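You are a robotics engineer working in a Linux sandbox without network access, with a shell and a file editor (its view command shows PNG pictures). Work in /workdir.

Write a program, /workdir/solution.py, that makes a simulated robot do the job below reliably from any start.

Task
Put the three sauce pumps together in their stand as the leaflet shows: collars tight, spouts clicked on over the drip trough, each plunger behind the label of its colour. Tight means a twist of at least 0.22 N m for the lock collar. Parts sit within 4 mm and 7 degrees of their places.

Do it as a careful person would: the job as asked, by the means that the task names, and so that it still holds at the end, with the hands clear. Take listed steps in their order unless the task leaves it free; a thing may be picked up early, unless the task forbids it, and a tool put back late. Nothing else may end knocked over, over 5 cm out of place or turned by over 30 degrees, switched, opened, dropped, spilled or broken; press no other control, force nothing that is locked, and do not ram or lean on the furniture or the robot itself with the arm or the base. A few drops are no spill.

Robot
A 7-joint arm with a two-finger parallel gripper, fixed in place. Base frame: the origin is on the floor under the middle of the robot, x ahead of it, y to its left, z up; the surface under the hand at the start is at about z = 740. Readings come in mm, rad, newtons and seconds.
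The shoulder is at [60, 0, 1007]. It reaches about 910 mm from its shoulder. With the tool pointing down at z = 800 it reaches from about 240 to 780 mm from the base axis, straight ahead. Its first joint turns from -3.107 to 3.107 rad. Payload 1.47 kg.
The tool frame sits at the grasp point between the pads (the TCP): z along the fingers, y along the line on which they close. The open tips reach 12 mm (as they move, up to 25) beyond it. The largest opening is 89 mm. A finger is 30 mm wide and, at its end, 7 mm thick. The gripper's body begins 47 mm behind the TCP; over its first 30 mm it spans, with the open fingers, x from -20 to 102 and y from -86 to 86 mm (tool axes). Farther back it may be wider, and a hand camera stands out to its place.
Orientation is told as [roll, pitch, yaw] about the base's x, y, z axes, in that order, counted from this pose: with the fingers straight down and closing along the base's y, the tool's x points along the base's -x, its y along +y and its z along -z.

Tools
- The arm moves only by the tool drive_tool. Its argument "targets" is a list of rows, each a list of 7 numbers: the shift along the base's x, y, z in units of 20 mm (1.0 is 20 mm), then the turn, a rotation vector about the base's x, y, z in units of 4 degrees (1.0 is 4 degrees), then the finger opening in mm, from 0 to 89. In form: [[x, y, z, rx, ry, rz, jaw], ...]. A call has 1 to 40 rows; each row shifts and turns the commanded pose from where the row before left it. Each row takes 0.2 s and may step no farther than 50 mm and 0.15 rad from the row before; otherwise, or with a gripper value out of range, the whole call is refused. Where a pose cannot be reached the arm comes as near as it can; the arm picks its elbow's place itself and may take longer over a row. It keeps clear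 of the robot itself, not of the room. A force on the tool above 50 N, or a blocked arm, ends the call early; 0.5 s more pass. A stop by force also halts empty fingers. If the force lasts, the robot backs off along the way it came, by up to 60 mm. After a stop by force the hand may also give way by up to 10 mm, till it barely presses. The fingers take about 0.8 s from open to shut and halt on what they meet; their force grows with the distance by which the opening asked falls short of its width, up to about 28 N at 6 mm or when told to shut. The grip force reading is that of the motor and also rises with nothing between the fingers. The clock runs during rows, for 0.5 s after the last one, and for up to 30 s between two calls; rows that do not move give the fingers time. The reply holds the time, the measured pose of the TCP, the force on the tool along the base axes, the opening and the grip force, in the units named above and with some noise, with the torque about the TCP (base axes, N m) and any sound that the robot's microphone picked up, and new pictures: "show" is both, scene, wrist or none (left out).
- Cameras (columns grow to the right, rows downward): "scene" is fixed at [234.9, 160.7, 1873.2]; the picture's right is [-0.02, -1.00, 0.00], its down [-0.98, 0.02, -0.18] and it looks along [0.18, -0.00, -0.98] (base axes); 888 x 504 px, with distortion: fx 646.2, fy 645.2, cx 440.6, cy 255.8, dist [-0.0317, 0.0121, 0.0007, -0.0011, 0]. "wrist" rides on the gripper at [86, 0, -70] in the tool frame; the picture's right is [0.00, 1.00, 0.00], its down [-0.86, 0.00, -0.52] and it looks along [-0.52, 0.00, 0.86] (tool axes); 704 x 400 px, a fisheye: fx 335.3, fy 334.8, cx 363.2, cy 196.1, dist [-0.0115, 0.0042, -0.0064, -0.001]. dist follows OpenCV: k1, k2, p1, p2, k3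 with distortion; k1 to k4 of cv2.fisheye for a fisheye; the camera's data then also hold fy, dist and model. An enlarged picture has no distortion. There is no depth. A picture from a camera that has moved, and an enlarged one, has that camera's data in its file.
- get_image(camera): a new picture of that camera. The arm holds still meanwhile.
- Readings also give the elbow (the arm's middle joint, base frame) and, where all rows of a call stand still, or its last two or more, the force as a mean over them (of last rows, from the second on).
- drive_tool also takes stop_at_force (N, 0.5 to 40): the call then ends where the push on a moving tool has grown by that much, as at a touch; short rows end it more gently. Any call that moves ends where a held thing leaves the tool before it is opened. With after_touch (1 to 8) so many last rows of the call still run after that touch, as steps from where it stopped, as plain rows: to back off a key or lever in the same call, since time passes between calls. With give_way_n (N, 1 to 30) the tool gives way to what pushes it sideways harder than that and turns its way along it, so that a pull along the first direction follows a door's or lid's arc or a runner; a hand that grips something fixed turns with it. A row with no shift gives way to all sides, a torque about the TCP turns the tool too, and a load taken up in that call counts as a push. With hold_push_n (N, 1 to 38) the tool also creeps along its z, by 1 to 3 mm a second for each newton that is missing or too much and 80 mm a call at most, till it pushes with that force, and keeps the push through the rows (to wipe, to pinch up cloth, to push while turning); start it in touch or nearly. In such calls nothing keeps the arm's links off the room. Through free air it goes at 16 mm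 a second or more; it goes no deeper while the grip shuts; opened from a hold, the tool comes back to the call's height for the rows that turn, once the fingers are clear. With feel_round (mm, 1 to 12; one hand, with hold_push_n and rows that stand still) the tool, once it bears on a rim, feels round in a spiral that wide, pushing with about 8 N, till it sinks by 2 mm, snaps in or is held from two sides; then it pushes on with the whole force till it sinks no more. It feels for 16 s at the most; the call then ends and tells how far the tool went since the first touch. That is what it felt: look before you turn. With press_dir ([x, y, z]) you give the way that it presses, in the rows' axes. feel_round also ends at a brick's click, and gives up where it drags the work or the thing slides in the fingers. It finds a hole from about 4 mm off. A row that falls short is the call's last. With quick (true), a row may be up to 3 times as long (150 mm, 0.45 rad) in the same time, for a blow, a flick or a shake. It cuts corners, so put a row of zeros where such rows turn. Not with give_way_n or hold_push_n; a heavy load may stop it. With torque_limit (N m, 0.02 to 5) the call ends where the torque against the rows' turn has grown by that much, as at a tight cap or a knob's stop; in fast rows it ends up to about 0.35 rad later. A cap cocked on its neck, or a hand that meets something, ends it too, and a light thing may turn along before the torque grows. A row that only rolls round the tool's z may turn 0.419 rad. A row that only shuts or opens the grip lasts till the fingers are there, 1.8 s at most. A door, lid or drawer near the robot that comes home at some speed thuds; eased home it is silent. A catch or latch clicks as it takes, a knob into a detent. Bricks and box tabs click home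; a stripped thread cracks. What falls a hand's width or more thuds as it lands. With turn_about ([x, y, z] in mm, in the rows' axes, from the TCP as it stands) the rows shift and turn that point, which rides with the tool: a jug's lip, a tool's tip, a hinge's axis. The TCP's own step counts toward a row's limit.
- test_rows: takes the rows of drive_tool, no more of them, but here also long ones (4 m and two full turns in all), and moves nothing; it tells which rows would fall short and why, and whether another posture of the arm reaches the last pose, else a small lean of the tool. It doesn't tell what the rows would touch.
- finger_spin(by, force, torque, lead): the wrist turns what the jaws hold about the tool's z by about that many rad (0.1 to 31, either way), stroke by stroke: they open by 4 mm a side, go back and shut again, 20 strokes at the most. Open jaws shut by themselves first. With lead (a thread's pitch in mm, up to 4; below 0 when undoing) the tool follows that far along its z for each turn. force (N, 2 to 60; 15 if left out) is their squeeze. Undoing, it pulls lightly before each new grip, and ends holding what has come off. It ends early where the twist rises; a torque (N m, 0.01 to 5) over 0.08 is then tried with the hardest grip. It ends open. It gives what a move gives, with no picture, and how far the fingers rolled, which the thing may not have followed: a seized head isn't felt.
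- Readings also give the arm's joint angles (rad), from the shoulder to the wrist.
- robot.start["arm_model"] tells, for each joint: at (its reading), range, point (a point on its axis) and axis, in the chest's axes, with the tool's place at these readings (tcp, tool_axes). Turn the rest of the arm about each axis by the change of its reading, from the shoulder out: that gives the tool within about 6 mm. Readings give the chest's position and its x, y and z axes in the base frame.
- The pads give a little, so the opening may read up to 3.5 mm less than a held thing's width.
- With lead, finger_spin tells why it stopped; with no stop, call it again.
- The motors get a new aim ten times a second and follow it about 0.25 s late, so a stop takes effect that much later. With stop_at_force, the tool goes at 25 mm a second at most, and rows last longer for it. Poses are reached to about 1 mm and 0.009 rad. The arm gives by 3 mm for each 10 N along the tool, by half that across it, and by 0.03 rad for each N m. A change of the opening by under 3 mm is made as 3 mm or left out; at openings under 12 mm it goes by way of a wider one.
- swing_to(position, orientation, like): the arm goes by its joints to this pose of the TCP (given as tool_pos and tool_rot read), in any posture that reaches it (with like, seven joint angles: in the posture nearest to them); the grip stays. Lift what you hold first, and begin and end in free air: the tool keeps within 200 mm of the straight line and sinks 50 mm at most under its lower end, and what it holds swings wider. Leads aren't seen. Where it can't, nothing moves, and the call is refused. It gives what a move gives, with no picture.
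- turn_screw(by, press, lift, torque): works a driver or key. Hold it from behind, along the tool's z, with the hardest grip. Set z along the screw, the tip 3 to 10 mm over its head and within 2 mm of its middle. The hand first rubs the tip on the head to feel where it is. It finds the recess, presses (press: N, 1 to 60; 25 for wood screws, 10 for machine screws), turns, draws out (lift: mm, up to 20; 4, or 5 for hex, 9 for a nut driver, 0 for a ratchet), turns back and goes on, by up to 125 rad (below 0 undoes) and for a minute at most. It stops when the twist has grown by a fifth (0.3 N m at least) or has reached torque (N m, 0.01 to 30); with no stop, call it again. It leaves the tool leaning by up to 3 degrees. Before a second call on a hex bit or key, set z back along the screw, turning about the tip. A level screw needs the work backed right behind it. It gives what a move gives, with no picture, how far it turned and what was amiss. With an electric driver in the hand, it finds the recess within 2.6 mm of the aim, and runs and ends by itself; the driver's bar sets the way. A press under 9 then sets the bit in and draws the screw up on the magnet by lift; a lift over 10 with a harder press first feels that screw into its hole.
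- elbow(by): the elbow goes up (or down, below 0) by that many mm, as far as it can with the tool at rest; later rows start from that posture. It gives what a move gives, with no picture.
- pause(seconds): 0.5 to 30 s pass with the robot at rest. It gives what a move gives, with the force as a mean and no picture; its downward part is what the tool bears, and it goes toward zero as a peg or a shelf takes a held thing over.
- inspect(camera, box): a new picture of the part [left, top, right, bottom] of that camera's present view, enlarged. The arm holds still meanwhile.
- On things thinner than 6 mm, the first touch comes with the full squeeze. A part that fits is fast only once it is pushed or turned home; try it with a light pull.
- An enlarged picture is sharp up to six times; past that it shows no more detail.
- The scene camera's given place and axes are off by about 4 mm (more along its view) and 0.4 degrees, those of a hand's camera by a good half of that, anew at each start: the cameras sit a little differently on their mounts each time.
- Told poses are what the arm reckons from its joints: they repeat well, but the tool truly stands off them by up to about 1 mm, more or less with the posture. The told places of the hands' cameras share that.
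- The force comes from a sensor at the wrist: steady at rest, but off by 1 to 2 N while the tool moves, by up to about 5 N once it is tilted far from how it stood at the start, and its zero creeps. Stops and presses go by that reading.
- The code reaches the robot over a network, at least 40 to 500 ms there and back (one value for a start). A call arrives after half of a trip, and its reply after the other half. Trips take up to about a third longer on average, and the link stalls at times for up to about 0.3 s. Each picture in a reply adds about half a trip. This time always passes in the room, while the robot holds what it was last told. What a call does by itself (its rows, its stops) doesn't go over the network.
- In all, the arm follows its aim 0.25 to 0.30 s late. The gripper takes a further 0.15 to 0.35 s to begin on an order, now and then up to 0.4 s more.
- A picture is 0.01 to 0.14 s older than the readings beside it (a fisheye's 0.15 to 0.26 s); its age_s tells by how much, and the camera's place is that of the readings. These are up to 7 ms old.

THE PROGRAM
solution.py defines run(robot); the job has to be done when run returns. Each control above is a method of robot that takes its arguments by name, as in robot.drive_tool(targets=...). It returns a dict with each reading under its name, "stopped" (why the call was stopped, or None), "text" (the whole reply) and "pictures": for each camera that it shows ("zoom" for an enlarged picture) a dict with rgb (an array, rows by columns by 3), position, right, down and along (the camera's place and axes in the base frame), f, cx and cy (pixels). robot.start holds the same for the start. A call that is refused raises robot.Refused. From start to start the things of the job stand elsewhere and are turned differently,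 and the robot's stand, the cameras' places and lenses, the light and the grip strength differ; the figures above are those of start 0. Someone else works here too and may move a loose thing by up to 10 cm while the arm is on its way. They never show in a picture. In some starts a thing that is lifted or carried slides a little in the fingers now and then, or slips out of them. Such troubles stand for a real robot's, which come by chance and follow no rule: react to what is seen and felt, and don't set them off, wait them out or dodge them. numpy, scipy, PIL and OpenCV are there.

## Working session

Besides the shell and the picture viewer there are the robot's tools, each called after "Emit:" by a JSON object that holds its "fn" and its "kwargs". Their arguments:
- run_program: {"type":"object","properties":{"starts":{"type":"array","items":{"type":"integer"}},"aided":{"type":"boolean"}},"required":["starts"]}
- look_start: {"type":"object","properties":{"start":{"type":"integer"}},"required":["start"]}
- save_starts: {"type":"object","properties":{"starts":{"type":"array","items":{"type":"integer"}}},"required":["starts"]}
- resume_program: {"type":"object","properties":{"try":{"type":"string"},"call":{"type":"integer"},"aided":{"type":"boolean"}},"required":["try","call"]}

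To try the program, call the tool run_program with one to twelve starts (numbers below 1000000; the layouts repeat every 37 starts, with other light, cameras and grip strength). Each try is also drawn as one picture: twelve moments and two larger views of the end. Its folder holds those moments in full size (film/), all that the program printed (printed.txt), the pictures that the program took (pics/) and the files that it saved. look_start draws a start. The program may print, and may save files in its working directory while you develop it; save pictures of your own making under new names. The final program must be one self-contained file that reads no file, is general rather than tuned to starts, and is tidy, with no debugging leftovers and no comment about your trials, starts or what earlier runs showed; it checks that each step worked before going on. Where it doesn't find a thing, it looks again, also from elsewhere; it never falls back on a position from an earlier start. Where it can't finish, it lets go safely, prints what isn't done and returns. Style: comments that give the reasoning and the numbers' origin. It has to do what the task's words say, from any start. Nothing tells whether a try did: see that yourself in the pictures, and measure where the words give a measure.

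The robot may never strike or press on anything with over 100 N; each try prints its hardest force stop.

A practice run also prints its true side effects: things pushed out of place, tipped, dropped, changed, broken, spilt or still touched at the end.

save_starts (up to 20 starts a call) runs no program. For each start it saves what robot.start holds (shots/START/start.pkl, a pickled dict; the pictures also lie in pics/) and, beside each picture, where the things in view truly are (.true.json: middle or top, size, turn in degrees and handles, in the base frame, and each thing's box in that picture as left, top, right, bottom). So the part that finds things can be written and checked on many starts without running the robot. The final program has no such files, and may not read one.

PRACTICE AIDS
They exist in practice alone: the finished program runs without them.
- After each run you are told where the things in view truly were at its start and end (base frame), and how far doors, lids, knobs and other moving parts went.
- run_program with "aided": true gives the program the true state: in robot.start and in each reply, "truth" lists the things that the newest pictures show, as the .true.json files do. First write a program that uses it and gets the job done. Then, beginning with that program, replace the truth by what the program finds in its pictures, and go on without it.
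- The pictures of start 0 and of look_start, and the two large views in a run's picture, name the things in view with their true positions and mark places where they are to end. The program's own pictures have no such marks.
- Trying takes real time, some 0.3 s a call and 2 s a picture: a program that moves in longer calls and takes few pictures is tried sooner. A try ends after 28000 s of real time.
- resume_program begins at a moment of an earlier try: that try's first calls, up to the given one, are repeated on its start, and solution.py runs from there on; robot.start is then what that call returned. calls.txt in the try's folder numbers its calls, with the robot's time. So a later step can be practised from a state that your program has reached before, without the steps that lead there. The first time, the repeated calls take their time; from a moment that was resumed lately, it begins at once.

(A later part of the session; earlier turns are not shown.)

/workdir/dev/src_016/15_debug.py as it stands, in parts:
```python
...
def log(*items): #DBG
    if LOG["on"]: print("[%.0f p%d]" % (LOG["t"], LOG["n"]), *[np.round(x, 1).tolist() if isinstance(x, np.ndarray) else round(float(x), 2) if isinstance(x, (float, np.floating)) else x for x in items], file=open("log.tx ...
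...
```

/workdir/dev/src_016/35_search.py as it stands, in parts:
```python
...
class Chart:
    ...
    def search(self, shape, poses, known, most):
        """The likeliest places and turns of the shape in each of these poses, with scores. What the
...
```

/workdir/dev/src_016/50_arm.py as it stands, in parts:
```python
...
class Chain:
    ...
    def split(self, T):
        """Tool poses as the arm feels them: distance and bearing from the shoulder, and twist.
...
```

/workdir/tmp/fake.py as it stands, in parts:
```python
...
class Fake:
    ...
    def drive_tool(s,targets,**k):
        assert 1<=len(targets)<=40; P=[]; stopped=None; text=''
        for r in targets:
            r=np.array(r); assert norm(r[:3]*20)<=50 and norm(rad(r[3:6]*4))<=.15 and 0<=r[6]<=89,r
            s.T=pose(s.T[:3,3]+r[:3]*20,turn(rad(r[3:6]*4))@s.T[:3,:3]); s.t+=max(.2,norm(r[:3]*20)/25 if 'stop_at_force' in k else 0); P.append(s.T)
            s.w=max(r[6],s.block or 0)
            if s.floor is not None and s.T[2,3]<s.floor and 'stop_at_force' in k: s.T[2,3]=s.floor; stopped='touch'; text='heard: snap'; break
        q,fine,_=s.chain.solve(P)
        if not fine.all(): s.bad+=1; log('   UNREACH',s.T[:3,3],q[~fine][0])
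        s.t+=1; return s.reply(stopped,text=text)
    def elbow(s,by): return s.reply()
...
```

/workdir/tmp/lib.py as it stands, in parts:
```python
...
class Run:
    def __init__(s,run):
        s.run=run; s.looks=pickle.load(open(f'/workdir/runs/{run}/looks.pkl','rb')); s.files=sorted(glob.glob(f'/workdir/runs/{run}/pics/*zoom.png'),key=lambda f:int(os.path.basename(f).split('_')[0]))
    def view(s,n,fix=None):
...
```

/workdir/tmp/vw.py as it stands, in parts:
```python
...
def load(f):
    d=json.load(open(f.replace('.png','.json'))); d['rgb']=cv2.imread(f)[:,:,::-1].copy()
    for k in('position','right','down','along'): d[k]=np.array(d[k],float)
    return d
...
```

```bash
cd /workdir; cat > tmp/l.py <<'E'
"""l.py run t0 t1 : compact log;  l.py run p N [name]: truth at look N"""
import sys,pickle,re
run=sys.argv[1]
if sys.argv[2]=='p':
    L=pickle.load(open(f'/workdir/runs/{run}/looks.pkl','rb'))
    for n in sys.argv[3].split(','):
        for t in L[int(n)-1]['truth'] or []:
            if len(sys.argv)<5 or sys.argv[4] in t['name']: print(n,{k:v for k,v in t.items() if k not in('box','size','handles')})
else:
    t0,t1=float(sys.argv[2]),float(sys.argv[3]); skip=sys.argv[4] if len(sys.argv)>4 else None
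    for l in open(f'/workdir/runs/{run}/log.txt'):
        m=re.match(r'\[(\d+) ',l)
        if m and t0<=float(m.group(1))<=t1:
            if 'the force on the tool changed by as much' in l: l=l.split('stopped in')[0]+' touch' if '  arm' in l else l.split('(stopped')[0]
            if skip and re.search(skip,l): continue
            print(re.sub(r'(\d)\.\d(?=[,\]])',r'\1',l.rstrip().replace(', ',','))[:150])
E
python3 tmp/l.py 016_start142 100 345; python3 tmp/l.py 016_start142 p 20,25,28 jar
```

```text
[130 p13] refined drip trough 0.72 [429,-332,757] [-1,2,0] 0.36
[135 p14] refined drip trough 0.78 [428,-332,757] [-1,-0,-0] 0.07
[146 p14] gripped [-0,0,0] 40.0 [-0,-0,-0]
[155 p15] load drip trough 0.79 0.79 [-0,-0,1] [-0,-0,-0]
[155 p15] base stand 1.27 [-0,-0,0] -0.12
[164 p15]   arm [362,86,780] 40.0 [-0,-0,0]  touch
[164 p15] lowered [0,-0,0] [-0,-0,0]
[167 p16] sits? drip trough 0.81 [0,0,-0] 0.25 0.23
[167 p16] plan jar [498,284,802] final [473,-20,747] 0.0 cost 1.06 w 56 70.0 lean 0 0 twist -35 -2
[175 p17] refined jar 1.25 [497,284,802] [-0,-0,-0] 0.19
[179 p18] refined jar 1.17 [497,284,802] [0,-0,-0] 0.17
[189 p18] gripped [0,0,-0] 56.1 [-0,0,0]
[189 p18] will drop at row 11
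[198 p18]   arm [474,-20,912] 46.4 [-0,0,-0] DROPPED: left the tool []
[198 p18] TROUBLE the jar slipped out of the fingers
[214 p21] sits? drip trough 0.97 [0,2,-1] 0.61 -0.03
[214 p21] sits? jar 0.28 [-0,3,0] 2.99 -0.64
[214 p21] sits? jar 0.31 [-2,-0,0] 3.08 0.58
[214 p21] sits? jar 0.23 [1,-0,-1] 2.34 0.75
[214 p21] found jar [482,0,831] 179.76 1.18
[214 p21] examined [474,-20,862] missing [] 355.11
[214 p21] plan jar [482,0,831] REST [410,-329,810] 90.44 cost 8.15 w 56 70.0 lean 45 45 twist -4 134
[248 p22] refined jar 1.17 [484,0,832] [2,-0,0] 179.34
[252 p23] refined jar 1.14 [480,0,832] [-3,0,-0] 179.76
[262 p23] gripped [0,-0,-0] 56.1 [0,0,0]
[277 p24] load jar 1.14 1.14 [-0,-0,-0] [0,0,-0]
[280 p24]   arm [410,-328,857] 56.1 [-0,0,-1]  touch
[280 p24] TROUBLE a move ended early
[284 p25] load jar 0.03 1.06 [-5,-0,-2] [-0,-0,-0]
[288 p25]   arm [411,-323,854] 56.1 [0,0,-1]  touch
[288 p25] TROUBLE a move ended early
[302 p26] load jar 1.32 1.32 [-1,0,-0] [-0,0,0]
[306 p26]   arm [388,-272,912] 56.1 [-0,0,0]  touch
[306 p26] TROUBLE a move ended early
[316 p27] load jar 0.0 1.23 [4,0,2] [-0,3,0]
[320 p27]   arm [388,-277,910] 56.1 [-0,0,0]  touch
[320 p27] TROUBLE a move ended early
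[329 p28] load jar 1.21 1.21 [0,-0,-0] [0,0,-0]
[342 p28]   arm [510,290,856] 56.1 [0,0,0]  touch
[342 p28] lowered [1,0,1] [0,0,0]
20 {'name': 'sauce jar', 'centre': [504.0, 462.0, 803.0], 'yaw': -92.0, 'tilt': 0, 'foot_top_z': [748.0, 858.0]}
20 {'name': 'sauce jar', 'centre': [501.0, 374.0, 803.0], 'yaw': -92.0, 'tilt': 0, 'foot_top_z': [748.0, 858.0]}
20 {'name': 'sauce jar', 'centre': [482.0, 1.0, 833.0], 'yaw': -94.0, 'tilt': 0, 'foot_top_z': [778.0, 888.0]}
25 {'name': 'sauce jar', 'centre': [504.0, 462.0, 803.0], 'yaw': -92.0, 'tilt': 0, 'foot_top_z': [748.0, 858.0]}
25 {'name': 'sauce jar', 'centre': [501.0, 374.0, 803.0], 'yaw': -92.0, 'tilt': 0, 'foot_top_z': [748.0, 858.0]}
25 {'name': 'sauce jar', 'centre': [411.0, -277.0, 905.0], 'yaw': -1.0, 'tilt': 93, 'foot_top_z': [841.0, 968.0]}
28 {'name': 'sauce jar', 'centre': [504.0, 462.0, 803.0], 'yaw': -92.0, 'tilt': 0, 'foot_top_z': [748.0, 858.0]}
28 {'name': 'sauce jar', 'centre': [501.0, 374.0, 803.0], 'yaw': -92.0, 'tilt': 0, 'foot_top_z': [748.0, 858.0]}
28 {'name': 'sauce jar', 'centre': [505.0, 288.0, 953.0], 'yaw': 88.0, 'tilt': 1, 'foot_top_z': [896.0, 1009.0]}
```

```bash
cd /workdir; cat tmp/v.py; python3 tmp/v.py 016_start142 480 1 21 23 24 25 26 27; python3 tmp/l.py 016_start142 p 24,26 | cut -c1-170
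```

```text
from lib import *
# usage: v.py run size model(0/1) n n n ...
R=Run(sys.argv[1]); size=int(sys.argv[2]); model=int(sys.argv[3])
ims=[R.show(int(n),size,model) for n in sys.argv[4:]]
k=max(1,1600//size)
cv2.imwrite('tmp/a.png',vcat([hcat(ims[i:i+k]) for i in range(0,len(ims),k)]))
24 {'name': 'sauce stand', 'centre': [445.0, 74.0, 759.0], 'yaw': -95.0, 'tilt': 0, 'foot_top_z': [740.0, 778.0]}
24 {'name': 'sauce jar', 'centre': [504.0, 462.0, 803.0], 'yaw': -92.0, 'tilt': 0, 'foot_top_z': [748.0, 858.0]}
24 {'name': 'sauce jar', 'centre': [501.0, 374.0, 803.0], 'yaw': -92.0, 'tilt': 0, 'foot_top_z': [748.0, 858.0]}
24 {'name': 'sauce jar', 'centre': [410.0, -276.0, 893.0], 'yaw': 1.0, 'tilt': 90, 'foot_top_z': [832.0, 953.0]}
24 {'name': 'pump lid', 'centre': [351.0, 379.0, 761.0], 'yaw': -92.0, 'tilt': 0, 'foot_top_z': [748.0, 775.0]}
24 {'name': 'pump lid', 'centre': [354.0, 467.0, 761.0], 'yaw': -92.0, 'tilt': 0, 'foot_top_z': [748.0, 775.0]}
24 {'name': 'pump barrel', 'centre': [577.0, -121.0, 812.0], 'yaw': 83.0, 'tilt': 0, 'foot_top_z': [748.0, 877.0]}
24 {'name': 'red plunger', 'centre': [498.0, -133.0, 794.0], 'yaw': -90.0, 'tilt': 0, 'foot_top_z': [748.0, 841.0]}
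24 {'name': 'pump barrel', 'centre': [629.0, -290.0, 804.0], 'yaw': 157.0, 'tilt': 0, 'foot_top_z': [740.0, 869.0]}
24 {'name': 'yellow plunger', 'centre': [498.0, -195.0, 794.0], 'yaw': -90.0, 'tilt': 0, 'foot_top_z': [748.0, 841.0]}
24 {'name': 'pump lid', 'centre': [348.0, 291.0, 761.0], 'yaw': -92.0, 'tilt': 0, 'foot_top_z': [748.0, 775.0]}
24 {'name': 'pump barrel', 'centre': [552.0, -257.0, 812.0], 'yaw': -90.0, 'tilt': 0, 'foot_top_z': [748.0, 877.0]}
24 {'name': 'brown plunger', 'centre': [498.0, -257.0, 794.0], 'yaw': -90.0, 'tilt': 0, 'foot_top_z': [748.0, 841.0]}
24 {'name': 'drip trough', 'centre': [363.0, 82.0, 758.0], 'yaw': 85.0, 'tilt': 0, 'foot_top_z': [748.0, 768.0]}
24 {'name': 'lock collar', 'centre': [317.0, -133.0, 756.0], 'yaw': -90.0, 'tilt': 0, 'foot_top_z': [748.0, 764.0]}
24 {'name': 'pump spout', 'centre': [409.0, -133.0, 776.0], 'yaw': -90.0, 'tilt': 3, 'foot_top_z': [744.0, 808.0]}
26 {'name': 'sauce stand', 'centre': [445.0, 74.0, 759.0], 'yaw': -95.0, 'tilt': 0, 'foot_top_z': [740.0, 778.0]}
26 {'name': 'sauce jar', 'centre': [504.0, 462.0, 803.0], 'yaw': -92.0, 'tilt': 0, 'foot_top_z': [748.0, 858.0]}
26 {'name': 'sauce jar', 'centre': [501.0, 374.0, 803.0], 'yaw': -92.0, 'tilt': 0, 'foot_top_z': [748.0, 858.0]}
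26 {'name': 'sauce jar', 'centre': [388.0, -281.0, 904.0], 'yaw': -180.0, 'tilt': 6, 'foot_top_z': [843.0, 965.0]}
26 {'name': 'pump lid', 'centre': [351.0, 379.0, 761.0], 'yaw': -92.0, 'tilt': 0, 'foot_top_z': [748.0, 775.0]}
26 {'name': 'pump lid', 'centre': [354.0, 467.0, 761.0], 'yaw': -92.0, 'tilt': 0, 'foot_top_z': [748.0, 775.0]}
26 {'name': 'pump barrel', 'centre': [577.0, -121.0, 812.0], 'yaw': 83.0, 'tilt': 0, 'foot_top_z': [748.0, 877.0]}
26 {'name': 'red plunger', 'centre': [498.0, -133.0, 794.0], 'yaw': -90.0, 'tilt': 0, 'foot_top_z': [748.0, 841.0]}
26 {'name': 'pump barrel', 'centre': [629.0, -290.0, 804.0], 'yaw': 157.0, 'tilt': 0, 'foot_top_z': [740.0, 869.0]}
26 {'name': 'yellow plunger', 'centre': [498.0, -195.0, 794.0], 'yaw': -90.0, 'tilt': 0, 'foot_top_z': [748.0, 841.0]}
26 {'name': 'pump lid', 'centre': [348.0, 291.0, 761.0], 'yaw': -92.0, 'tilt': 0, 'foot_top_z': [748.0, 775.0]}
26 {'name': 'pump barrel', 'centre': [552.0, -257.0, 812.0], 'yaw': -90.0, 'tilt': 0, 'foot_top_z': [748.0, 877.0]}
26 {'name': 'brown plunger', 'centre': [498.0, -257.0, 794.0], 'yaw': -90.0, 'tilt': 0, 'foot_top_z': [748.0, 841.0]}
26 {'name': 'drip trough', 'centre': [363.0, 82.0, 758.0], 'yaw': 85.0, 'tilt': 0, 'foot_top_z': [748.0, 768.0]}
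26 {'name': 'lock collar', 'centre': [317.0, -133.0, 756.0], 'yaw': -90.0, 'tilt': 0, 'foot_top_z': [748.0, 764.0]}
26 {'name': 'pump spout', 'centre': [409.0, -133.0, 776.0], 'yaw': -90.0, 'tilt': 3, 'foot_top_z': [744.0, 808.0]}
```

View /workdir/tmp/a.png

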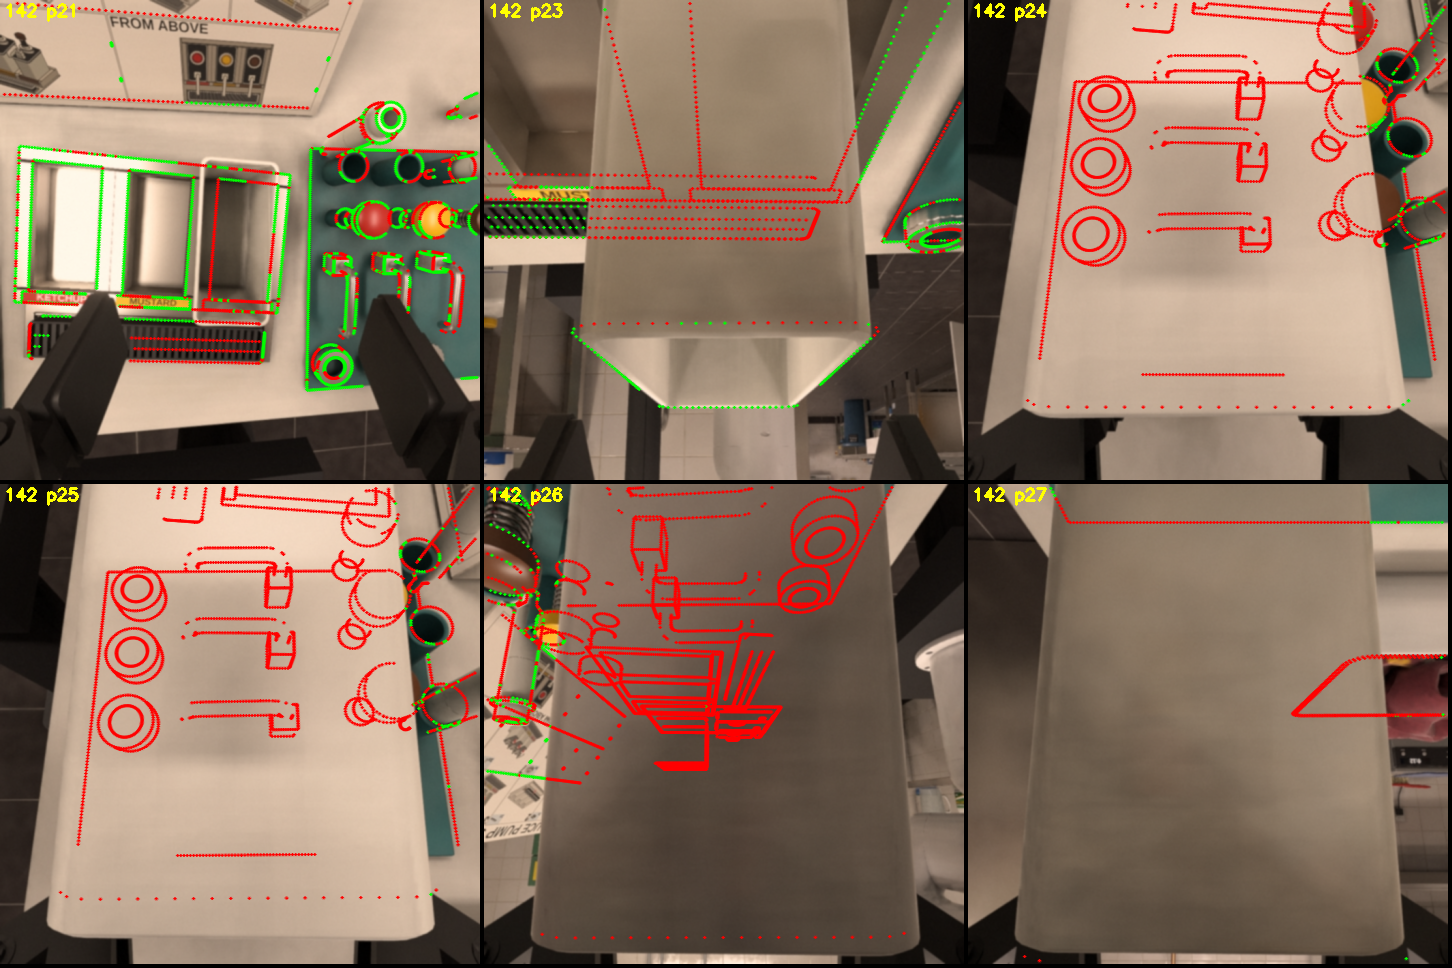

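```bash
cd /workdir; cat tmp/cases.py; sed -n 1,276p src/20_shapes.py
```

```text
from lib import *
import time
# run, last picture, number of pictures, place, shape, true middle (None: not there), true tilt
CASES=[('014_start76',30,3,(267.8,451.7),LID,(246,493,808),90),
('014_start76',41,3,(204,455),LID,(246,493,808),90),
('014_start80',73,3,(488.5,159.4),SPOUT,(484,154,762),28),
('014_start96',15,3,(607.8,70),TROUGH,(622,113,758),0),
('014_start96',20,3,(604.7,170.9),PLUNGER,(557,179,758),82),
('014_start96',36,3,(557,178),PLUNGER,(557,179,758),82),
('014_start90',13,3,(329,478),JAR,None,0),
('014_start85',15,3,(80,314),TROUGH,None,0),
('014_start85',22,3,(557.6,189.7),PLUNGER,(559,192,760),82),
('014_start96',10,3,(137,755),JAR,(135,751,801),6),
('014_start90',10,3,(778,333),BARREL,(777,331,754),87),
]
def setup(c):
    run,n,k,place,shape,true,tilt=c
    R=Run(run); V=[R.view(i) for i in range(n-k+1,n+1)]; W=R.world(n)
    if len(W.of(shape))==COUNTS[shape]:
        W.things.remove(min((t for t in W.of(shape) if not t.seat),key=lambda t:norm(t.middle[:2]-place)))
    W.held=None
    return W,V,[Chart(v,W.white,np.array([*place,TABLE]),200) for v in V]
if __name__=='__main__':
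    S.LOG['on']=False
    for i in map(int,sys.argv[1:]):
        c=CASES[i]; W,V,C=setup(c); t=time.time(); got=[]
        admit=W.admit
        def spy(sightings,views,least):
            got[:]=sightings; return admit(sightings,views,least)
        W.admit=spy; n=len(W.things); W0=list(W.things)
        W.scour(c[4],C,[])
        f=W.things[n:]; W.things=W0
        print(i,c[0],c[4].name,'%.0fs'%(time.time()-t),'FOUND' if f else 'none',*[(x.middle.round().tolist(),round(angle(x.T[:3,2],Z))) for x in f],'true',c[5],c[6])
        seen=[]
        for s in sorted(got,key=lambda s:-s.worth):
            if any(np.abs(s.skin-o.skin).max()<4 for o in seen): continue
            seen.append(s); ok=c[5] is not None and norm(s.middle-c[5])<9 and abs(angle(s.T[:3,2],Z)-c[6])<15
            if len(seen)<=4 or ok: print('    ','*' if ok else ' ',s.middle.round(),round(angle(s.T[:3,2],Z)),'score %.2f n %d worth %.1f'%(s.score,s.points,s.worth),'vet %.2f'%W.vetted(s,V).score if hasattr(W,'vetted') else '',W.overlaps(s.shape,s.T),W.borne(s.shape,s.T,6))

# ---------------------------------------------------------------------------------------------
# The parts, measured on enlarged pictures. Each has its origin in the middle of its foot, z up
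# and x toward the back of the stand, as it will sit there.
# ---------------------------------------------------------------------------------------------

def line(a, b, sign=0, step=2.5):
    """Edge points: place, direction, and sign (1: brighter on the left, seen from above)."""
    a, b = np.asarray(a, float), np.asarray(b, float)
    n = max(1, round(norm(b - a) / step))
    places = a + (np.arange(n)[:, None] + 0.5) / n * (b - a)
    return np.column_stack([places, np.tile([*unit(b - a), sign], (n, 1))])


def ring(radius, z, x=0.0, y=0.0, sign=0, step=2.0, arc=(0, 360)):
    n = max(2, round(rad(arc[1] - arc[0]) * radius / step))
    a = rad(arc[0] + (np.arange(n) + 0.5) / n * (arc[1] - arc[0]))
    c, s, one = np.cos(a), np.sin(a), np.ones(n)
    return np.column_stack([x + radius * c, y + radius * s, z * one, -s, c, 0 * one, sign * one])


def outline(length, width, z, corner=0.0, x=0.0, y=0.0, sign=0, step=2.5):
    """A level rectangle with rounded corners; sign 1 means that it is brighter inside."""
    edges = []
    for k, (a, b) in enumerate([(length / 2, width / 2), (width / 2, length / 2)] * 2):
        side = line((a, corner - b, z), (a, b - corner, z), sign, step)
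        if corner:
            side = np.vstack([side, ring(corner, z, a - corner, b - corner, sign, step, (0, 90))])
        R = turn(Z, 90 * k)
        edges.append(np.column_stack([side[:, :3] @ R.T + [x, y, 0], side[:, 3:6] @ R.T, side[:, 6]]))
    return np.vstack(edges)


def slim_outline(length, width, z, sign):
    """The outline of something long in y, with more points on its ends: only they place it in y."""
    sides, ends = (outline(length, width, z, 5, sign=sign, step=step) for step in (4.0, 1.3))
    return np.vstack([sides[np.abs(sides[:, 3]) < 0.1], ends[np.abs(ends[:, 3]) > 0.1]])


def uprights(length, width, z, x=0.0, step=2.0):
    return np.vstack([line((x + i * length / 2, j * width / 2, z[0]),
                           (x + i * length / 2, j * width / 2, z[1]), step=step)
                      for i in (-1, 1) for j in (-1, 1)])


def rod(a, b, radius, far_radius=None):
    """Points along a round piece: place, direction, radius, and how the radius grows."""
    points = line(a, b, step=2.0 if far_radius is None else 0.8)[:, :6]
    slope = 0.0 if far_radius is None else (far_radius - radius) / norm(np.subtract(b, a))
    radii = radius + slope * norm(points[:, :3] - a, axis=1)
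    return np.column_stack([points, radii, slope + 0 * radii])


def rounded_rim(radius, z, rounding):
    """A ring of short rods, whose outline is that of a rounded rim from any side."""
    places = [turn(Z, a) @ (radius - rounding, 0, z) for a in range(0, 361, 15)]
    return [(a, b, rounding) for a, b in zip(places, places[1:])]


def bend(x, z, start):
    """The spout's tube on a quarter turn of 12 mm radius about (x, z), as three short rods."""
    places = [(x + 12 * np.cos(a), 0, z + 12 * np.sin(a)) for a in rad(start + np.arange(0, 91, 30))]
    return [(a, b, 5) for a, b in zip(places, places[1:])]


def spots(x, y, z):
    return np.array(list(itertools.product(*map(np.atleast_1d, (x, y, z)))), float)


class Shape:
    """What a thing looks like and what room it takes.

    edges: its fixed edges. fine: those that show only from near. skyline: those that show only
    against the background. rods: round pieces, whose outline depends on the viewpoint; if `boxy`,
    they are just its rounded corners. tone, paint: its colour, and points that show it. par: the
    share of its edges that a good picture shows. period: the turn about its z after which it looks
    the same (0 if round). fallen: the other ways in which it can come to rest.
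    """

    def __init__(self, name, solids, edges, tone, paint, par, fine=(), skyline=(), rods=(),
                 boxy=False, period=360, fallen=()):
        self.name, self.solids, self.par, self.boxy = name, solids, par, boxy
        self.edges, self.fine, self.skyline = (np.vstack([np.zeros((0, 7)), *e])
                                               for e in (edges, fine, skyline))
        self.tone, self.paint, self.period = tone, paint, period
        self.rods = np.vstack([np.zeros((0, 8)), *(rod(*r) for r in rods)])
        self.skin = np.vstack([s.skin() for s in solids])
        self.middle = (self.skin.min(0) + self.skin.max(0)) / 2
        self.radius = norm(self.skin - self.middle, axis=1).max()
        self.likes = np.array([pose(R=turn(Z, a)) for a in range(0, 360, period or 15)])
        self.rests = [self.laid(R) for R in [np.eye(3), *fallen]]

    def laid(self, R):
        """The pose so turned that has the middle over the origin and the lowest point at z = 0."""
        return pose((*(-R @ self.middle)[:2], -(self.skin @ R[2]).min()), R)

    def leanings(self):
        """All other ways up, about 22 degrees apart, for a part that leans on something."""
        ups = [rest[2, :3] for rest in self.rests]
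        for tilt in np.arange(22.5, 180, 22.5):
            for way in np.linspace(0, 360, 4 * round(4 * np.sin(rad(tilt))), endpoint=False):
                up = turn(Z, way) @ turn(Y, tilt) @ Z
                if (self.likes[:, :3, :3] @ up @ np.transpose(ups)).max() < np.cos(rad(12)):
                    ups.append(up)
        return [self.laid(swing(up, Z)) for up in ups[len(self.rests):]]

    def at(self, T):
        return [s.at(T) for s in self.solids]

    def edges_from(self, eye, near=False):
        axis, along, radius, slope = np.split(self.rods, [3, 6, 7], axis=1)
        ahead = ((eye - axis) * along).sum(1, keepdims=True)
        out = eye - axis - ahead * along
        cos = np.clip((radius + slope * ahead) / (norm(out, axis=1, keepdims=True) + 1e-9), -1, 1)
        toward, aside = unit(out) * cos, np.cross(along, unit(out)) * np.sqrt(1 - cos ** 2)
        outlines = []
        for side in (toward - aside, toward + aside):
            real = (side * axis > 0)[:, :2].all(1) if self.boxy else np.abs(cos[:, 0]) < 0.9
            outlines.append(np.column_stack([axis + radius * side, unit(along + slope * side),
                                             0 * radius])[real])
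        beyond = np.cross(self.skyline[:, 3:6], eye - self.skyline[:, :3])[:, 2] > 0
        edges = np.vstack([self.edges, self.fine[:None if near else 0], self.skyline[beyond], *outlines])
        return edges[:, :3], edges[:, 3:6], edges[:, 6]


TABLE, MAT = 740.0, 8.0                 # the table's height and the thickness of its two mats
PITCH = 90.0                            # between the stand's three bays
BAYS = (PITCH, 0.0, -PITCH)
LABELS = [spots([-39.6, -31.4], y + np.linspace(-33, 33, 6), 38) for y in BAYS]
STAND = Shape(
    "stand",
    [box((-113, 113), (-140, 140), (0, 9))]
    + [box(x, (-134.5, 134.5), (0, 38)) for x in ((-41.5, -29.7), (99.7, 111.5))]
    + [box((-41.5, 111.5), (k * a, k * b), (0, 38))
       for a, b in ((32.2, 57.8), (122.2, 134.5)) for k in (-1, 1)],
    [outline(11, 76, 38, x=-35.5, y=y) for y in BAYS]
    + [outline(153, 269, 38, x=35)] + [outline(129.4, 64.4, 38, x=35, y=y) for y in BAYS],
    "coloured", np.vstack(LABELS), 0.65)
SLAT = 8.08                             # between the slats of the trough's grate
TROUGH = Shape(
    "drip trough",
    [box((-20, 20), (-125, 125), (0, 20))],
    [slim_outline(40, 250, 0, -1)] + [line((-12, y + 2.1 * k, 20), (12, y + 2.1 * k, 20), -k, step=12)
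                                      for y in SLAT * (np.arange(30) - 14.5) for k in (-1, 1)],
    "dark", spots([-13, 13], [-120, -112, -60, 0, 60, 112, 120], 15), 0.84, period=180,
    skyline=[slim_outline(40, 250, 19.7, -1)],
    fine=[slim_outline(39.4, 249.4, 20, 1)],
    fallen=[turn(Y, 90), turn(Y, 180)])
JAR = Shape(
    "jar",
    [box((-60, 60), (y - 1.25, y + 1.25), (0, 110)) for y in (-26.75, 26.75)]
    + [box((x - 1.25, x + 1.25), (-28, 28), (0, 110)) for x in (-58.75, 58.75)]
    + [box((-60, 60), (-28, 28), (0, 3))],
    [outline(120, 56, 110, 7, sign=1), outline(115, 51, 110, 4.5, sign=-1), outline(120, 56, 0, 7)],
    "pale", spots([-48, -16, 16, 48], [-18, 18], [15, 100]), 0.75, period=180, boxy=True,
    rods=[((x, y, 4), (x, y, 106), 7) for x in (-53, 53) for y in (-21, 21)],
    fallen=[turn(X, 90), turn(Y, 90), turn(X, 180)])
NECK, PORT = 18.0, -40.0                # where they are along the lid
LID = Shape(
    "lid",
    [box((-62, 62), (-30, 30), (8, 16)), box((-57, 57), (-25, 25), (0, 8)),
     cylinder((NECK, 0, 16), (NECK, 0, 27), 16), box((PORT - 5, PORT + 5), (-5, 5), (16, 25))],
    [ring(15.7, 27, NECK, sign=1), ring(13.4, 27, NECK, sign=-1), outline(124, 60, 8.7, 8, sign=-1),
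     outline(10, 10, 16, x=PORT, sign=-1, step=1.5), ring(13, 0, NECK)],
    "dark", spots([-55, -25, 0, 25, 55], [-24, 24], 12), 0.78,
    skyline=[outline(124, 60, 15.3, 8, sign=-1)],
    fine=[outline(122.6, 58.6, 16, 7.3, sign=1), outline(10, 10, 24, x=PORT, step=1.5),
          uprights(10, 10, (16.5, 23.5), PORT, 1.5)],
    fallen=[turn(Y, 182)])
BARREL = Shape(
    "barrel",
    [cylinder((0, 0, 22), (0, 0, 129), 12), cylinder((0, 0, 113), (0, 0, 116), 16),
     cylinder((0, 0, 17), (0, 0, 22), 8), cylinder((0, 0, 0), (0, 0, 17), 4.3)],
    [ring(12, 129, step=1.5), ring(7.2, 129, sign=-1, step=1.2), ring(16, 116), ring(16, 113, step=3),
     ring(4.3, 0, step=0.8)],
    "pale", np.vstack([ring(10, 127, step=7)[:, :3], ring(8, 100, step=12)[:, :3]]), 0.83, period=0,
    rods=[((0, 0, 24), (0, 0, 112), 12), ((0, 0, 117), (0, 0, 128), 12), ((0, 0, 1), (0, 0, 11), 4.3),
          ((0, 0, 13), (0, 0, 21.5), 5, 11.3)],
    fallen=[turn(Y, 87.5)])
COLLAR = Shape(
    "collar",
    [cylinder((0, 0, 0), (0, 0, 16), 22.8)],
    [ring(22.3, 16), ring(13.2, 16, step=1.0), ring(22.3, 0)],
    "pale", ring(18, 15, step=8)[:, :3], 0.88, period=0, rods=[((0, 0, 1), (0, 0, 15), 22.5)],
    fallen=[turn(Y, 90), turn(Y, 180)])
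SPOUT = Shape(
    "spout",
    [box((-10, 10), (-10, 10), (0, 28)), cylinder((0, 0, 28), (0, 0, 52), 5),
     cylinder((-2, 0, 54), (-72, 0, 54), 5), cylinder((-74, 0, 38), (-74, 0, 52), 5)],
    [outline(20, 20, 28, step=1.3), outline(20, 20, 0), uprights(20, 20, (1, 27))],
    "pale", np.vstack([spots([-7, 7], [-7, 7], [8, 25]), spots([-15, -30, -45, -60], 0, 54)]), 0.85,
    rods=[((0, 0, 30), (0, 0, 42), 5), *bend(-12, 42, 0), ((-12, 0, 54), (-62, 0, 54), 5),
          *bend(-62, 42, 90), ((-74, 0, 38), (-74, 0, 42), 5)],
    fallen=[turn(Y, -29), turn(X, 93), turn(X, -93)])
PLUNGER = Shape(
    "plunger",
    [cylinder((0, 0, 79), (0, 0, 92.5), 17), cylinder((0, 0, 50), (0, 0, 79), 9.2),
     cylinder((0, 0, 0), (0, 0, 50), 6.5)],
    [ring(9, 50, step=1.3), ring(5, 0, step=0.8)],      # the steel rod mirrors too much to show
    "coloured", np.vstack([ring(12, 86, step=8)[:, :3], ring(5, 86, step=8)[:, :3]]), 0.72, period=0,
    rods=[((0, 0, 80), (0, 0, 90), 16.8), *rounded_rim(16.9, 80.5, 1.5), *rounded_rim(16.9, 90.3, 2.2)],
    fallen=[turn(Y, 82)])

# Things that are only in the way: two mats, one of them with holders, the leaflet and a basket.
HOLDERS = [(x, y, r, top) for x, r, top in ((122, 15.5, 59), (68, 10.5, 43)) for y in (101, 39, -23)]
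PEGS = [(14, y, 5, 17) for y in (101, 39, -23)]
TRAY = Shape(
    "tray",
    [box((-150, 150), (-129, 129), (0, MAT))]
    + [cylinder((x, y, MAT), (x, y, top), r) for x, y, r, top in HOLDERS + PEGS],
    [outline(299, 258, MAT, sign=-1)] + [ring(r, top, x, y) for x, y, r, top in HOLDERS],
    "teal", spots(np.linspace(-140, 140, 5), [-66, 8, 70, 122], MAT), 0.6)
PLAIN_MAT = Shape(
    "mat",
    [box((-149, 149), (-130, 130), (0, MAT))],
    [outline(298, 260, MAT, sign=-1)],
    "teal", spots(np.linspace(-140, 140, 7), np.linspace(-122, 122, 7), MAT), 0.5, period=180)
LEAN = turn(Y, 30)
LEAFLET = Shape(
    "leaflet",
    [box((0, 4), (-210, 210), (0, 310)).at(pose(R=LEAN)), box((0, 185), (-210, 210), (0, 4)),
     box((90, 170), (-170, 170), (0, 160))],
    [line(LEAN @ (0, -201, z), LEAN @ (0, 201, z), step=5) for z in (16, 102.5, 189.5)]
    + [line(LEAN @ (0, y, z - 2), LEAN @ (0, y, z + 2), step=1)
       for y in (-201, -100.5, 0, 100.5, 201) for z in (40, 75, 125, 165) if z > 100 or y % 201 == 0],
    "pale", spots(0, np.linspace(-190, 190, 7), [12, 100]) @ LEAN.T, 0.75)
BASKET = Shape(
    "basket",
    [box((-145, 145), (-110, 110), (0, 88))],
    [outline(288, 218, 88, 20, sign=1, step=4), outline(280, 210, 88, 16, sign=-1, step=4)],
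    "pale", outline(284, 214, 88, 18, step=50)[:, :3], 0.75, period=180)


# ---------------------------------------------------------------------------------------------
# The hand, in the tool frame.
# ---------------------------------------------------------------------------------------------

OPEN = 89.0
CAMERA = pose((86, 0, -70), np.array([[0, -0.856, -0.517], [1, 0, 0], [0, -0.517, 0.856]]))


def tip(jaw):
    """How far the finger tips reach beyond the TCP. They swing on links of 55 mm, which gives
    the stated 12 mm when open and 25 mm at the most."""
    return np.sqrt(55.0 ** 2 - (jaw / 2 - 9.0) ** 2) - 30.0


def hand_solids(jaw):
    """What the hand hides from its own camera."""
    end, solids = tip(jaw), [box((-22, 22), (-52, 52), (-150, -45))]
    for side in (-1, 1):
        solids += [box((-15, 15), (side * jaw / 2, side * (jaw / 2 + 7)), (end - 40, end)),
                   box((-10, 10), (side * jaw / 2, side * (jaw / 2 + 14)), (end - 40, end - 14)),
                   box((-16, 16), (side * (jaw / 2 - 8), side * (jaw / 2 + 34)), (end - 80, end - 40))]
    return solids


def hand_balls(jaw):
    """The hand and wrist as balls (x, y, z, radius); the first FINGER_BALLS are the fingers."""
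    end, half = tip(jaw), jaw / 2
    fingers = [(x, half + 3.5, end - z, 3.5) for x in (-11.5, -4, 4, 11.5)
               for z in (3.5, 11, 19, 27, 35)]
    fingers += [(x, half + 9.5, end - z, 4) for x in (-6, 6) for z in (19, 27, 35)]
    links = [(x, half + y, end - z, 8) for x in (-8, 8)
             for y, z in ((10, 47), (18, 57), (26, 67), (33, 80), (0, 56))]
    body = [(0, y, -67, 20) for y in (-33, -16, 0, 16, 33)]
    body += [(0, y, z, r) for y in (-22, 22) for z, r in ((-90, 30), (-115, 36))]
    body += [(0, 0, z, 48) for z in (-150, -185, -220, -255)]
    body += [(86, 0, -70, 23), (68, 0, -92, 10), (54, 0, -106, 10)]
    both = np.array([1, -1, 1, 1])
    return np.vstack([fingers, fingers * both, links, links * both, body])


FINGER_BALLS = 52
```

```bash
cd /workdir; cat src/30_vision.py src/35_search.py
```

```text
# ---------------------------------------------------------------------------------------------
# Vision: pictures, and the fitting of a shape's edges to them.
# ---------------------------------------------------------------------------------------------

class View:
    """One picture of the hand camera. `fix` corrects the camera's told place on its mount."""

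    def __init__(self, picture, fix, tool=None, jaw=None):
        axes = np.column_stack([picture[k] for k in ("right", "down", "along")])
        self.told = pose(picture["position"], Rotation.from_matrix(axes).as_matrix())
        self.camera = self.told @ fix
        self.tool, self.jaw = tool, jaw
        self.focal = np.array([picture["f"], picture.get("fy", picture["f"])])
        self.centre = np.array([picture["cx"], picture["cy"]]) - 0.5    # to pixel centres
        self.fisheye = np.array(picture["dist"]) if picture.get("model") == "fisheye" else None
        self.rgb = cv2.GaussianBlur(np.asarray(picture["rgb"], np.float32), (0, 0), 0.8)
        self.hand = [] if tool is None else [s.at(tool) for s in hand_solids(jaw)]

    @property
    def eye(self):
        return self.camera[:3, 3]

    def project(self, points, camera=None):
        camera = self.camera if camera is None else camera
        p = (points - camera[:3, 3]) @ camera[:3, :3]
        if self.fisheye is None:
            return p[..., :2] / np.maximum(p[..., 2:], 1.0) * self.focal + self.centre
        r = norm(p[..., :2], axis=-1, keepdims=True) + 1e-9
        t = np.minimum(np.arctan2(r, p[..., 2:]), 1.3)
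        t = t * (1 + sum(k * t ** (2 * i + 2) for i, k in enumerate(self.fisheye)))
        return p[..., :2] / r * t * self.focal + self.centre

    def within(self, pixels, border=4):
        height, width = self.rgb.shape[:2]
        return ((pixels > border) & (pixels < [width - 1 - border, height - 1 - border])).all(-1)

    def shows(self, points, own=(), others=()):
        """Which points are in the picture and not hidden. A part's own solids are shrunk so that
        they spare its edges; the others are grown, as their outlines would pass for its edges."""
        seen = self.within(self.project(points))
        for solids, grow in ((own, -0.7), (self.hand, 1.0), (others, 0.7)):
            seen &= ~hidden(solids, points, self.eye, grow)
        return seen

    def sees(self, shape, T, others):
        """Whether enough is in sight to judge by: over a quarter of the edges that the shape turns
        to the camera, or 120 edge points of a large one."""
        points = apply(T, shape.edges_from(apply(inv(T), self.eye))[0])
        facing = ~hidden(shape.at(T), points, self.eye, -0.7)
        return self.shows(points[facing], (), others).sum() > min(0.27 * facing.sum(), 120)

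    def sample(self, image, pixels):
        flat = pixels.astype(np.float32).reshape(-1, pixels.shape[-2], 2)
        values = cv2.remap(image, flat[..., 0], flat[..., 1], cv2.INTER_LINEAR,
                           borderMode=cv2.BORDER_REPLICATE)
        return values.reshape(pixels.shape[:-1] + image.shape[2:])


class Traces:
    """The edges that a picture has across each visible edge point of a shape, within `reach`."""

    def __init__(self, view, camera, shape, T, reach, others):
        self.view = view
        eye = apply(inv(T), view.eye)
        points, along, signs = shape.edges_from(eye, view.focal[0] / norm(eye - shape.middle) > 1.6)
        world = apply(T, points)
        seen = view.shows(world, shape.at(T), others)
        self.pixels = view.project(world, camera)
        step = view.project(apply(T, points + along), camera) - self.pixels
        self.scale = view.focal[0] / norm(world - view.eye, axis=1)       # pixels in a mm
        seen &= norm(step, axis=1) > 0.25 * self.scale                    # not seen end-on
        self.points, self.pixels, self.scale = points[seen], self.pixels[seen], self.scale[seen]
        self.count = len(self.points)
        if not self.count:
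            return
        step, signs = step[seen], signs[seen] * (eye[2] > self.points[:, 2])
        self.normal = unit(step) @ [[0, -1], [1, 0]]
        n = int(np.ceil(reach * np.median(self.scale) / 0.7)) + 3
        across = np.arange(-n, n + 1) * 0.7
        lines = self.pixels[:, None] + across[:, None] * self.normal[:, None]
        profile = np.mean([view.sample(view.rgb, lines + k * step[:, None])
                           for k in (-0.9, -0.3, 0.3, 0.9)], axis=0)
        slope = (profile[:, 2:] - profile[:, :-2]) / 1.4
        size = norm(slope, axis=-1)
        before, here, after = size[:, :-2], size[:, 1:-1], size[:, 2:]
        peak = (here > before) & (here >= after)
        peak &= signs[:, None] * slope[:, 1:-1].sum(-1) >= 0
        bend = np.minimum(before - 2 * here + after, -1e-9)
        offsets = across[2:-2] + 0.7 * np.clip(0.5 * (before - after) / bend, -0.5, 0.5)
        # As a share of the brightness an edge is as strong on the black lid as on the white jar.
        # Grain gives slopes of about 0.005 a pixel and a plain edge 0.05 or more.
        contrast = here / (profile[:, 2:-2].mean(-1) + 25.0)
        strength = peak * contrast ** 2 / (contrast ** 2 + 0.025 ** 2)
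        best = np.argsort(-strength, axis=1)[:, :8]
        self.offsets = np.take_along_axis(offsets, best, 1) / self.scale[:, None]
        self.strength = np.take_along_axis(strength, best, 1)

    def shift(self, T, camera):
        """How far (mm) each point would move across its edge."""
        moved = self.view.project(apply(T, self.points), camera) - self.pixels
        return (moved * self.normal).sum(1) / self.scale

    def support(self, spread):
        return self.nearest(np.zeros(self.count), spread)[1]

    def coincide(self, other):
        """For each point and each of the other's, whether they lie on one edge of the picture."""
        apart = (other.pixels - self.pixels[:, None]) / self.scale[:, None, None]
        return ((np.abs((apart * self.normal[:, None]).sum(-1)) < 1.5) & (norm(apart, axis=-1) < 4)
                & (np.abs(self.normal @ other.normal.T) > 0.9))

    def nearest(self, shift, spread):
        """For each point so moved: how far off its likeliest edge lies, and how far to trust it."""
        gaps = self.offsets - shift[:, None]
        spread = np.maximum(spread, 0.8 / self.scale)[:, None]
        trust = self.strength * np.exp(-0.5 * (gaps / spread) ** 2)
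        best = np.arange(self.count), trust.argmax(1)
        return gaps[best], trust[best]


def fit(shape, T, views, slack, reach=3.0, others=(), frame=None, sway=0.0, mount=None):
    """Move pose T till the shape's edges lie on those of the pictures. Gives the pose, and for
    each visible edge point how well the pictures bear it out, from 0 to 1.

    slack: how far T may be off (3 shifts in mm, 3 turns in degrees) along the axes of `frame`,
    by default the base's axes at the shape's middle. sway: how far (degrees) each picture may be
    off on its own, as the arm's errors differ with its posture. mount: the slack of the camera on
    its mount; the views' cameras are then corrected too.
    """
    frame = pose(apply(T, shape.middle)) if frame is None else frame
    local = inv(frame) @ T
    slack = np.vstack([slack, np.zeros(6) if mount is None else mount]
                      + [(0, 0, 0, sway, sway, 0)] * len(views)) * [1, 1, 1, *rad([1] * 3)]
    free = slack > 0
    steps = np.eye(slack.size)[free.ravel()].reshape(-1, *slack.shape)
    prior, v = np.diag(slack[free] ** -2.0), np.zeros(slack.shape)

    def placed(v):
        return frame @ nudge(v[0]) @ local

    def camera(v, k):
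        return views[k].camera @ nudge(v[1] + v[2 + k])

    for spreads in ([reach, reach * 0.7, reach * 0.5], [min(reach * 0.4, 1.2), 0.8, 0.6],
                    [0.5, 0.4, 0.3]):
        traces = []
        for k, view in enumerate(views):
            t = Traces(view, camera(v, k), shape, placed(v), 2.2 * spreads[0], others)
            if t.count:
                traces.append((t, np.column_stack([
                    t.shift(placed(v + d * 1e-4), camera(v + d * 1e-4, k)) / 1e-4
                    if d[[0, 1, 2 + k]].any() else np.zeros(t.count) for d in steps])))
        if sum(t.count for t, _ in traces) < 12:
            return T, np.zeros(1)
        change = np.zeros(len(steps))
        for spread in np.repeat(spreads, 3):
            H, g = prior, -prior @ (v[free] + change)
            for t, J in traces:
                gaps, trust = t.nearest(J @ change, spread)
                # Neighbouring points err alike, so a picture counts as 40 measurements of 0.3 mm.
                w = trust * 40.0 / max(t.count, 60) / max(0.3, spread, 0.6 / t.scale.mean()) ** 2
                H, g = H + (J.T * w) @ J, g + (J.T * w) @ gaps
            change += np.linalg.solve(H, g)
        v[free] += change
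    if mount is not None:
        for view in views:
            view.camera = view.camera @ nudge(v[1])
    return placed(v), np.concatenate([t.nearest(J @ change, 0.6)[1] for t, J in traces])


# ---------------------------------------------------------------------------------------------
# Finding things: their colours, and a search for their outlines in a picture from above.
# ---------------------------------------------------------------------------------------------

def table_white(views):
    """The table's colour, which tells the light's brightness and cast: it is most of what is
    bright and nearly grey."""
    rgb = np.concatenate([view.rgb[::8, ::8].reshape(-1, 3) for view in views])
    rgb = rgb[(np.ptp(rgb, axis=1) < 0.3 * rgb.max(1)) & (rgb.max(1) < 253)]
    return np.median(rgb[rgb[:, 1] >= 0.75 * np.percentile(rgb[:, 1], 90)], axis=0)


def has_tone(rgb, tone):
    """For colours relative to the table's. The mats have half as much red as green, and even the
    brown knob has 1.5 times as much red as blue; the lids are a third as bright as the table."""
    r, g, b = np.moveaxis(rgb + 0.04, -1, 0)
    teal, coloured = g > 1.3 * r, r > 1.3 * b
    grey = ~teal & ~coloured
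    return {"teal": teal, "coloured": coloured & (r > 0.2),
            "dark": grey & (g < 0.6), "pale": grey & (g > 0.3)}[tone]


COLOURS = {"red": 0.03, "brown": 0.32, "yellow": 0.8}      # their hues, in rising order


def hue(rgb):
    """Where green lies between blue and red, in the most coloured third of the samples. Highlights
    and white print add the same to all three, which leaves this as it is."""
    r, g, b = np.median(rgb[np.argsort(rgb[:, 2] - rgb[:, 0])[:1 + len(rgb) // 3]], axis=0)
    return (g - b) / max(r - b, 0.01)


def total(maps):
    """Sum of maps that go up to 10: 25 of them fit in a byte, which adds up fastest."""
    return sum(functools.reduce(np.add, maps[k:k + 25]).astype(np.float32)
               for k in range(0, len(maps), 25))


class Chart:
    """A picture laid flat on the table, about a point, as maps of edges by direction and of tones.
    What is higher up looks the same there, only enlarged about the point under the camera."""

    BINS, UNSEEN = 24, 5

    def __init__(self, view, white, centre, radius):
        self.view, self.eye = view, view.eye
        self.cell = max(0.8, (self.eye[2] - TABLE) / view.focal[0])
        ticks = np.arange(-radius, radius, self.cell)
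        self.corner, self.size = np.asarray(centre[:2]) - radius, 2 * radius
        grid = np.dstack(np.broadcast_arrays(centre[0] + ticks, centre[1] + ticks[:, None], TABLE))
        pixels = view.project(grid)
        self.coarse = grid[2::5, 2::5].copy()
        rgb = view.sample(view.rgb, pixels)
        self.rgb, log = rgb / white.astype(np.float32), np.log(rgb + 25.0)
        dx, dy = (cv2.Sobel(log, -1, *order, scale=1 / 8) for order in ((1, 0), (0, 1)))
        xx, yy, xy = (dx * dx).sum(2), (dy * dy).sum(2), (dx * dy).sum(2)
        across = 0.5 * np.arctan2(2 * xy, xx - yy)
        across += np.pi * (np.cos(across) * dx.sum(2) + np.sin(across) * dy.sum(2) < 0)
        self.across, self.strength = across, (xx + yy) / (xx + yy + 0.02 ** 2)
        self.seen, self.maps = None, {}

    def covers(self, point):
        return np.abs(point[:2] - self.corner - self.size / 2).max() < self.size / 2

    def map(self, key):
        """How well each place suits a tone, or an edge (direction, signed or not), from 0 to 10."""
        if key not in self.maps:
            if isinstance(key, str):
                image = has_tone(self.rgb, key)
            else:
                cos = np.cos(self.across - np.float32(key[0] * 2 * np.pi / self.BINS))
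                image = self.strength * np.square(np.square(np.maximum(cos, 0) if key[1] else cos)) ** 2
            self.maps[key] = np.where(self.seen, 10.4 * image, self.UNSEEN).astype(np.uint8)
        return self.maps[key]

    def layer(self, key, z, cell, border):
        """That map for things at height z, on a grid of this cell with a border round it."""
        image = self.map(key)
        gain = (self.eye[2] - TABLE) / (self.eye[2] - z)
        if not isinstance(key, str):
            image = cv2.dilate(image, np.ones((1 + 2 * round(0.6 * cell / self.cell),) * 2, np.uint8))
        start = self.eye[:2] + (self.corner - border * cell - self.eye[:2]) * gain - self.corner
        M = np.column_stack([np.eye(2) * cell * gain, start]) / self.cell
        size = int(self.size / cell) + 2 * border
        return cv2.warpAffine(image, M, (size, size), borderValue=self.UNSEEN,
                              flags=cv2.INTER_LINEAR | cv2.WARP_INVERSE_MAP)

    def search(self, shape, poses, known, most):
        """The likeliest places and turns of the shape in each of these poses, with scores. What the
        known solids cover is blanked, so that their edges are not found a second time."""
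        seen = self.view.shows(self.coarse.reshape(-1, 3), others=known).astype(np.uint8)
        self.seen = cv2.resize(seen.reshape(self.coarse.shape[:2]), self.across.shape) > 0
        found = [lead for T in poses for lead in self.slide(shape, T, most)]
        self.maps.clear()
        return found

    def slide(self, shape, T, most):
        """Try the shape in pose T at every place and turn."""
        above = np.array([0.0, 0.0, 1e5])
        points, along, signs = shape.edges_from(apply(inv(T), above))
        points, along, signs = apply(T, points), along @ T[:3, :3].T, signs * (T[2, 2] > 0.9)
        # An upright edge has no direction of its own when seen from above.
        keep = (np.abs(along[:, 2]) < 0.9) & ~hidden(shape.at(T), points, above, -0.7)
        across = np.arctan2(along[:, 1], along[:, 0]) + np.where(signs < 0, -1, 1) * np.pi / 2
        # Take up to 80 points, and more of the rare directions: short ends tell as much as long sides.
        kind = np.round(across * 8 / np.pi).astype(int) % 8
        share = np.cumsum(keep / np.sqrt(np.bincount(kind, keep)[kind] + 1))
        keep = np.unique(np.searchsorted(share, np.linspace(0.005, 0.995, 80) * share[-1]))
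        across = across[keep]
        points = np.vstack([points[keep], apply(T, shape.paint)])
        reach = norm(points[:, :2], axis=1).max()
        cell = np.clip(reach / 35, 1.5, 2.5)
        border, size = int(reach / cell) + 2, int(self.size / cell)
        period = shape.period if abs(T[2, 2]) > 0.999 else 360
        yaws = np.arange(0, max(period, 1), np.degrees(1.6 * cell / reach))
        layers, best, best_yaw = {}, *np.zeros((2, size, size), np.float32)
        heights = (np.round(points[:, 2] / 4) * 4).tolist()
        for yaw in yaws:
            cells = np.round(points @ turn(Z, yaw).T[:, :2] / cell).astype(int) + border
            bins = np.round((across + rad(yaw)) * self.BINS / 2 / np.pi).astype(int)
            keys = [(k % self.BINS, True) if sign else (k % (self.BINS // 2), False)
                    for k, sign in zip(bins.tolist(), signs[keep])] + [shape.tone] * len(shape.paint)
            pieces = []
            for key, (i, j), z in zip(keys, cells.tolist(), heights):
                if (key, z) not in layers:
                    layers[key, z] = self.layer(key, z, cell, border)
                pieces.append(layers[key, z][j:j + size, i:i + size])
            score = total(pieces[:len(keep)]) * total(pieces[len(keep):])
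            best_yaw[score > best] = yaw
            np.maximum(best, score, out=best)
        best /= 100 * len(keep) * len(shape.paint)
        found = []
        while len(found) < most and best.max() > 0.31:
            j, i = np.unravel_index(best.argmax(), best.shape)
            place = (*(self.corner + cell * np.array([i, j])), 0)
            found.append((best[j, i], pose(place, turn(Z, best_yaw[j, i])) @ T))
            cv2.circle(best, (int(i), int(j)), int(max(15, reach / 4) / cell), 0, -1)
        return found
```

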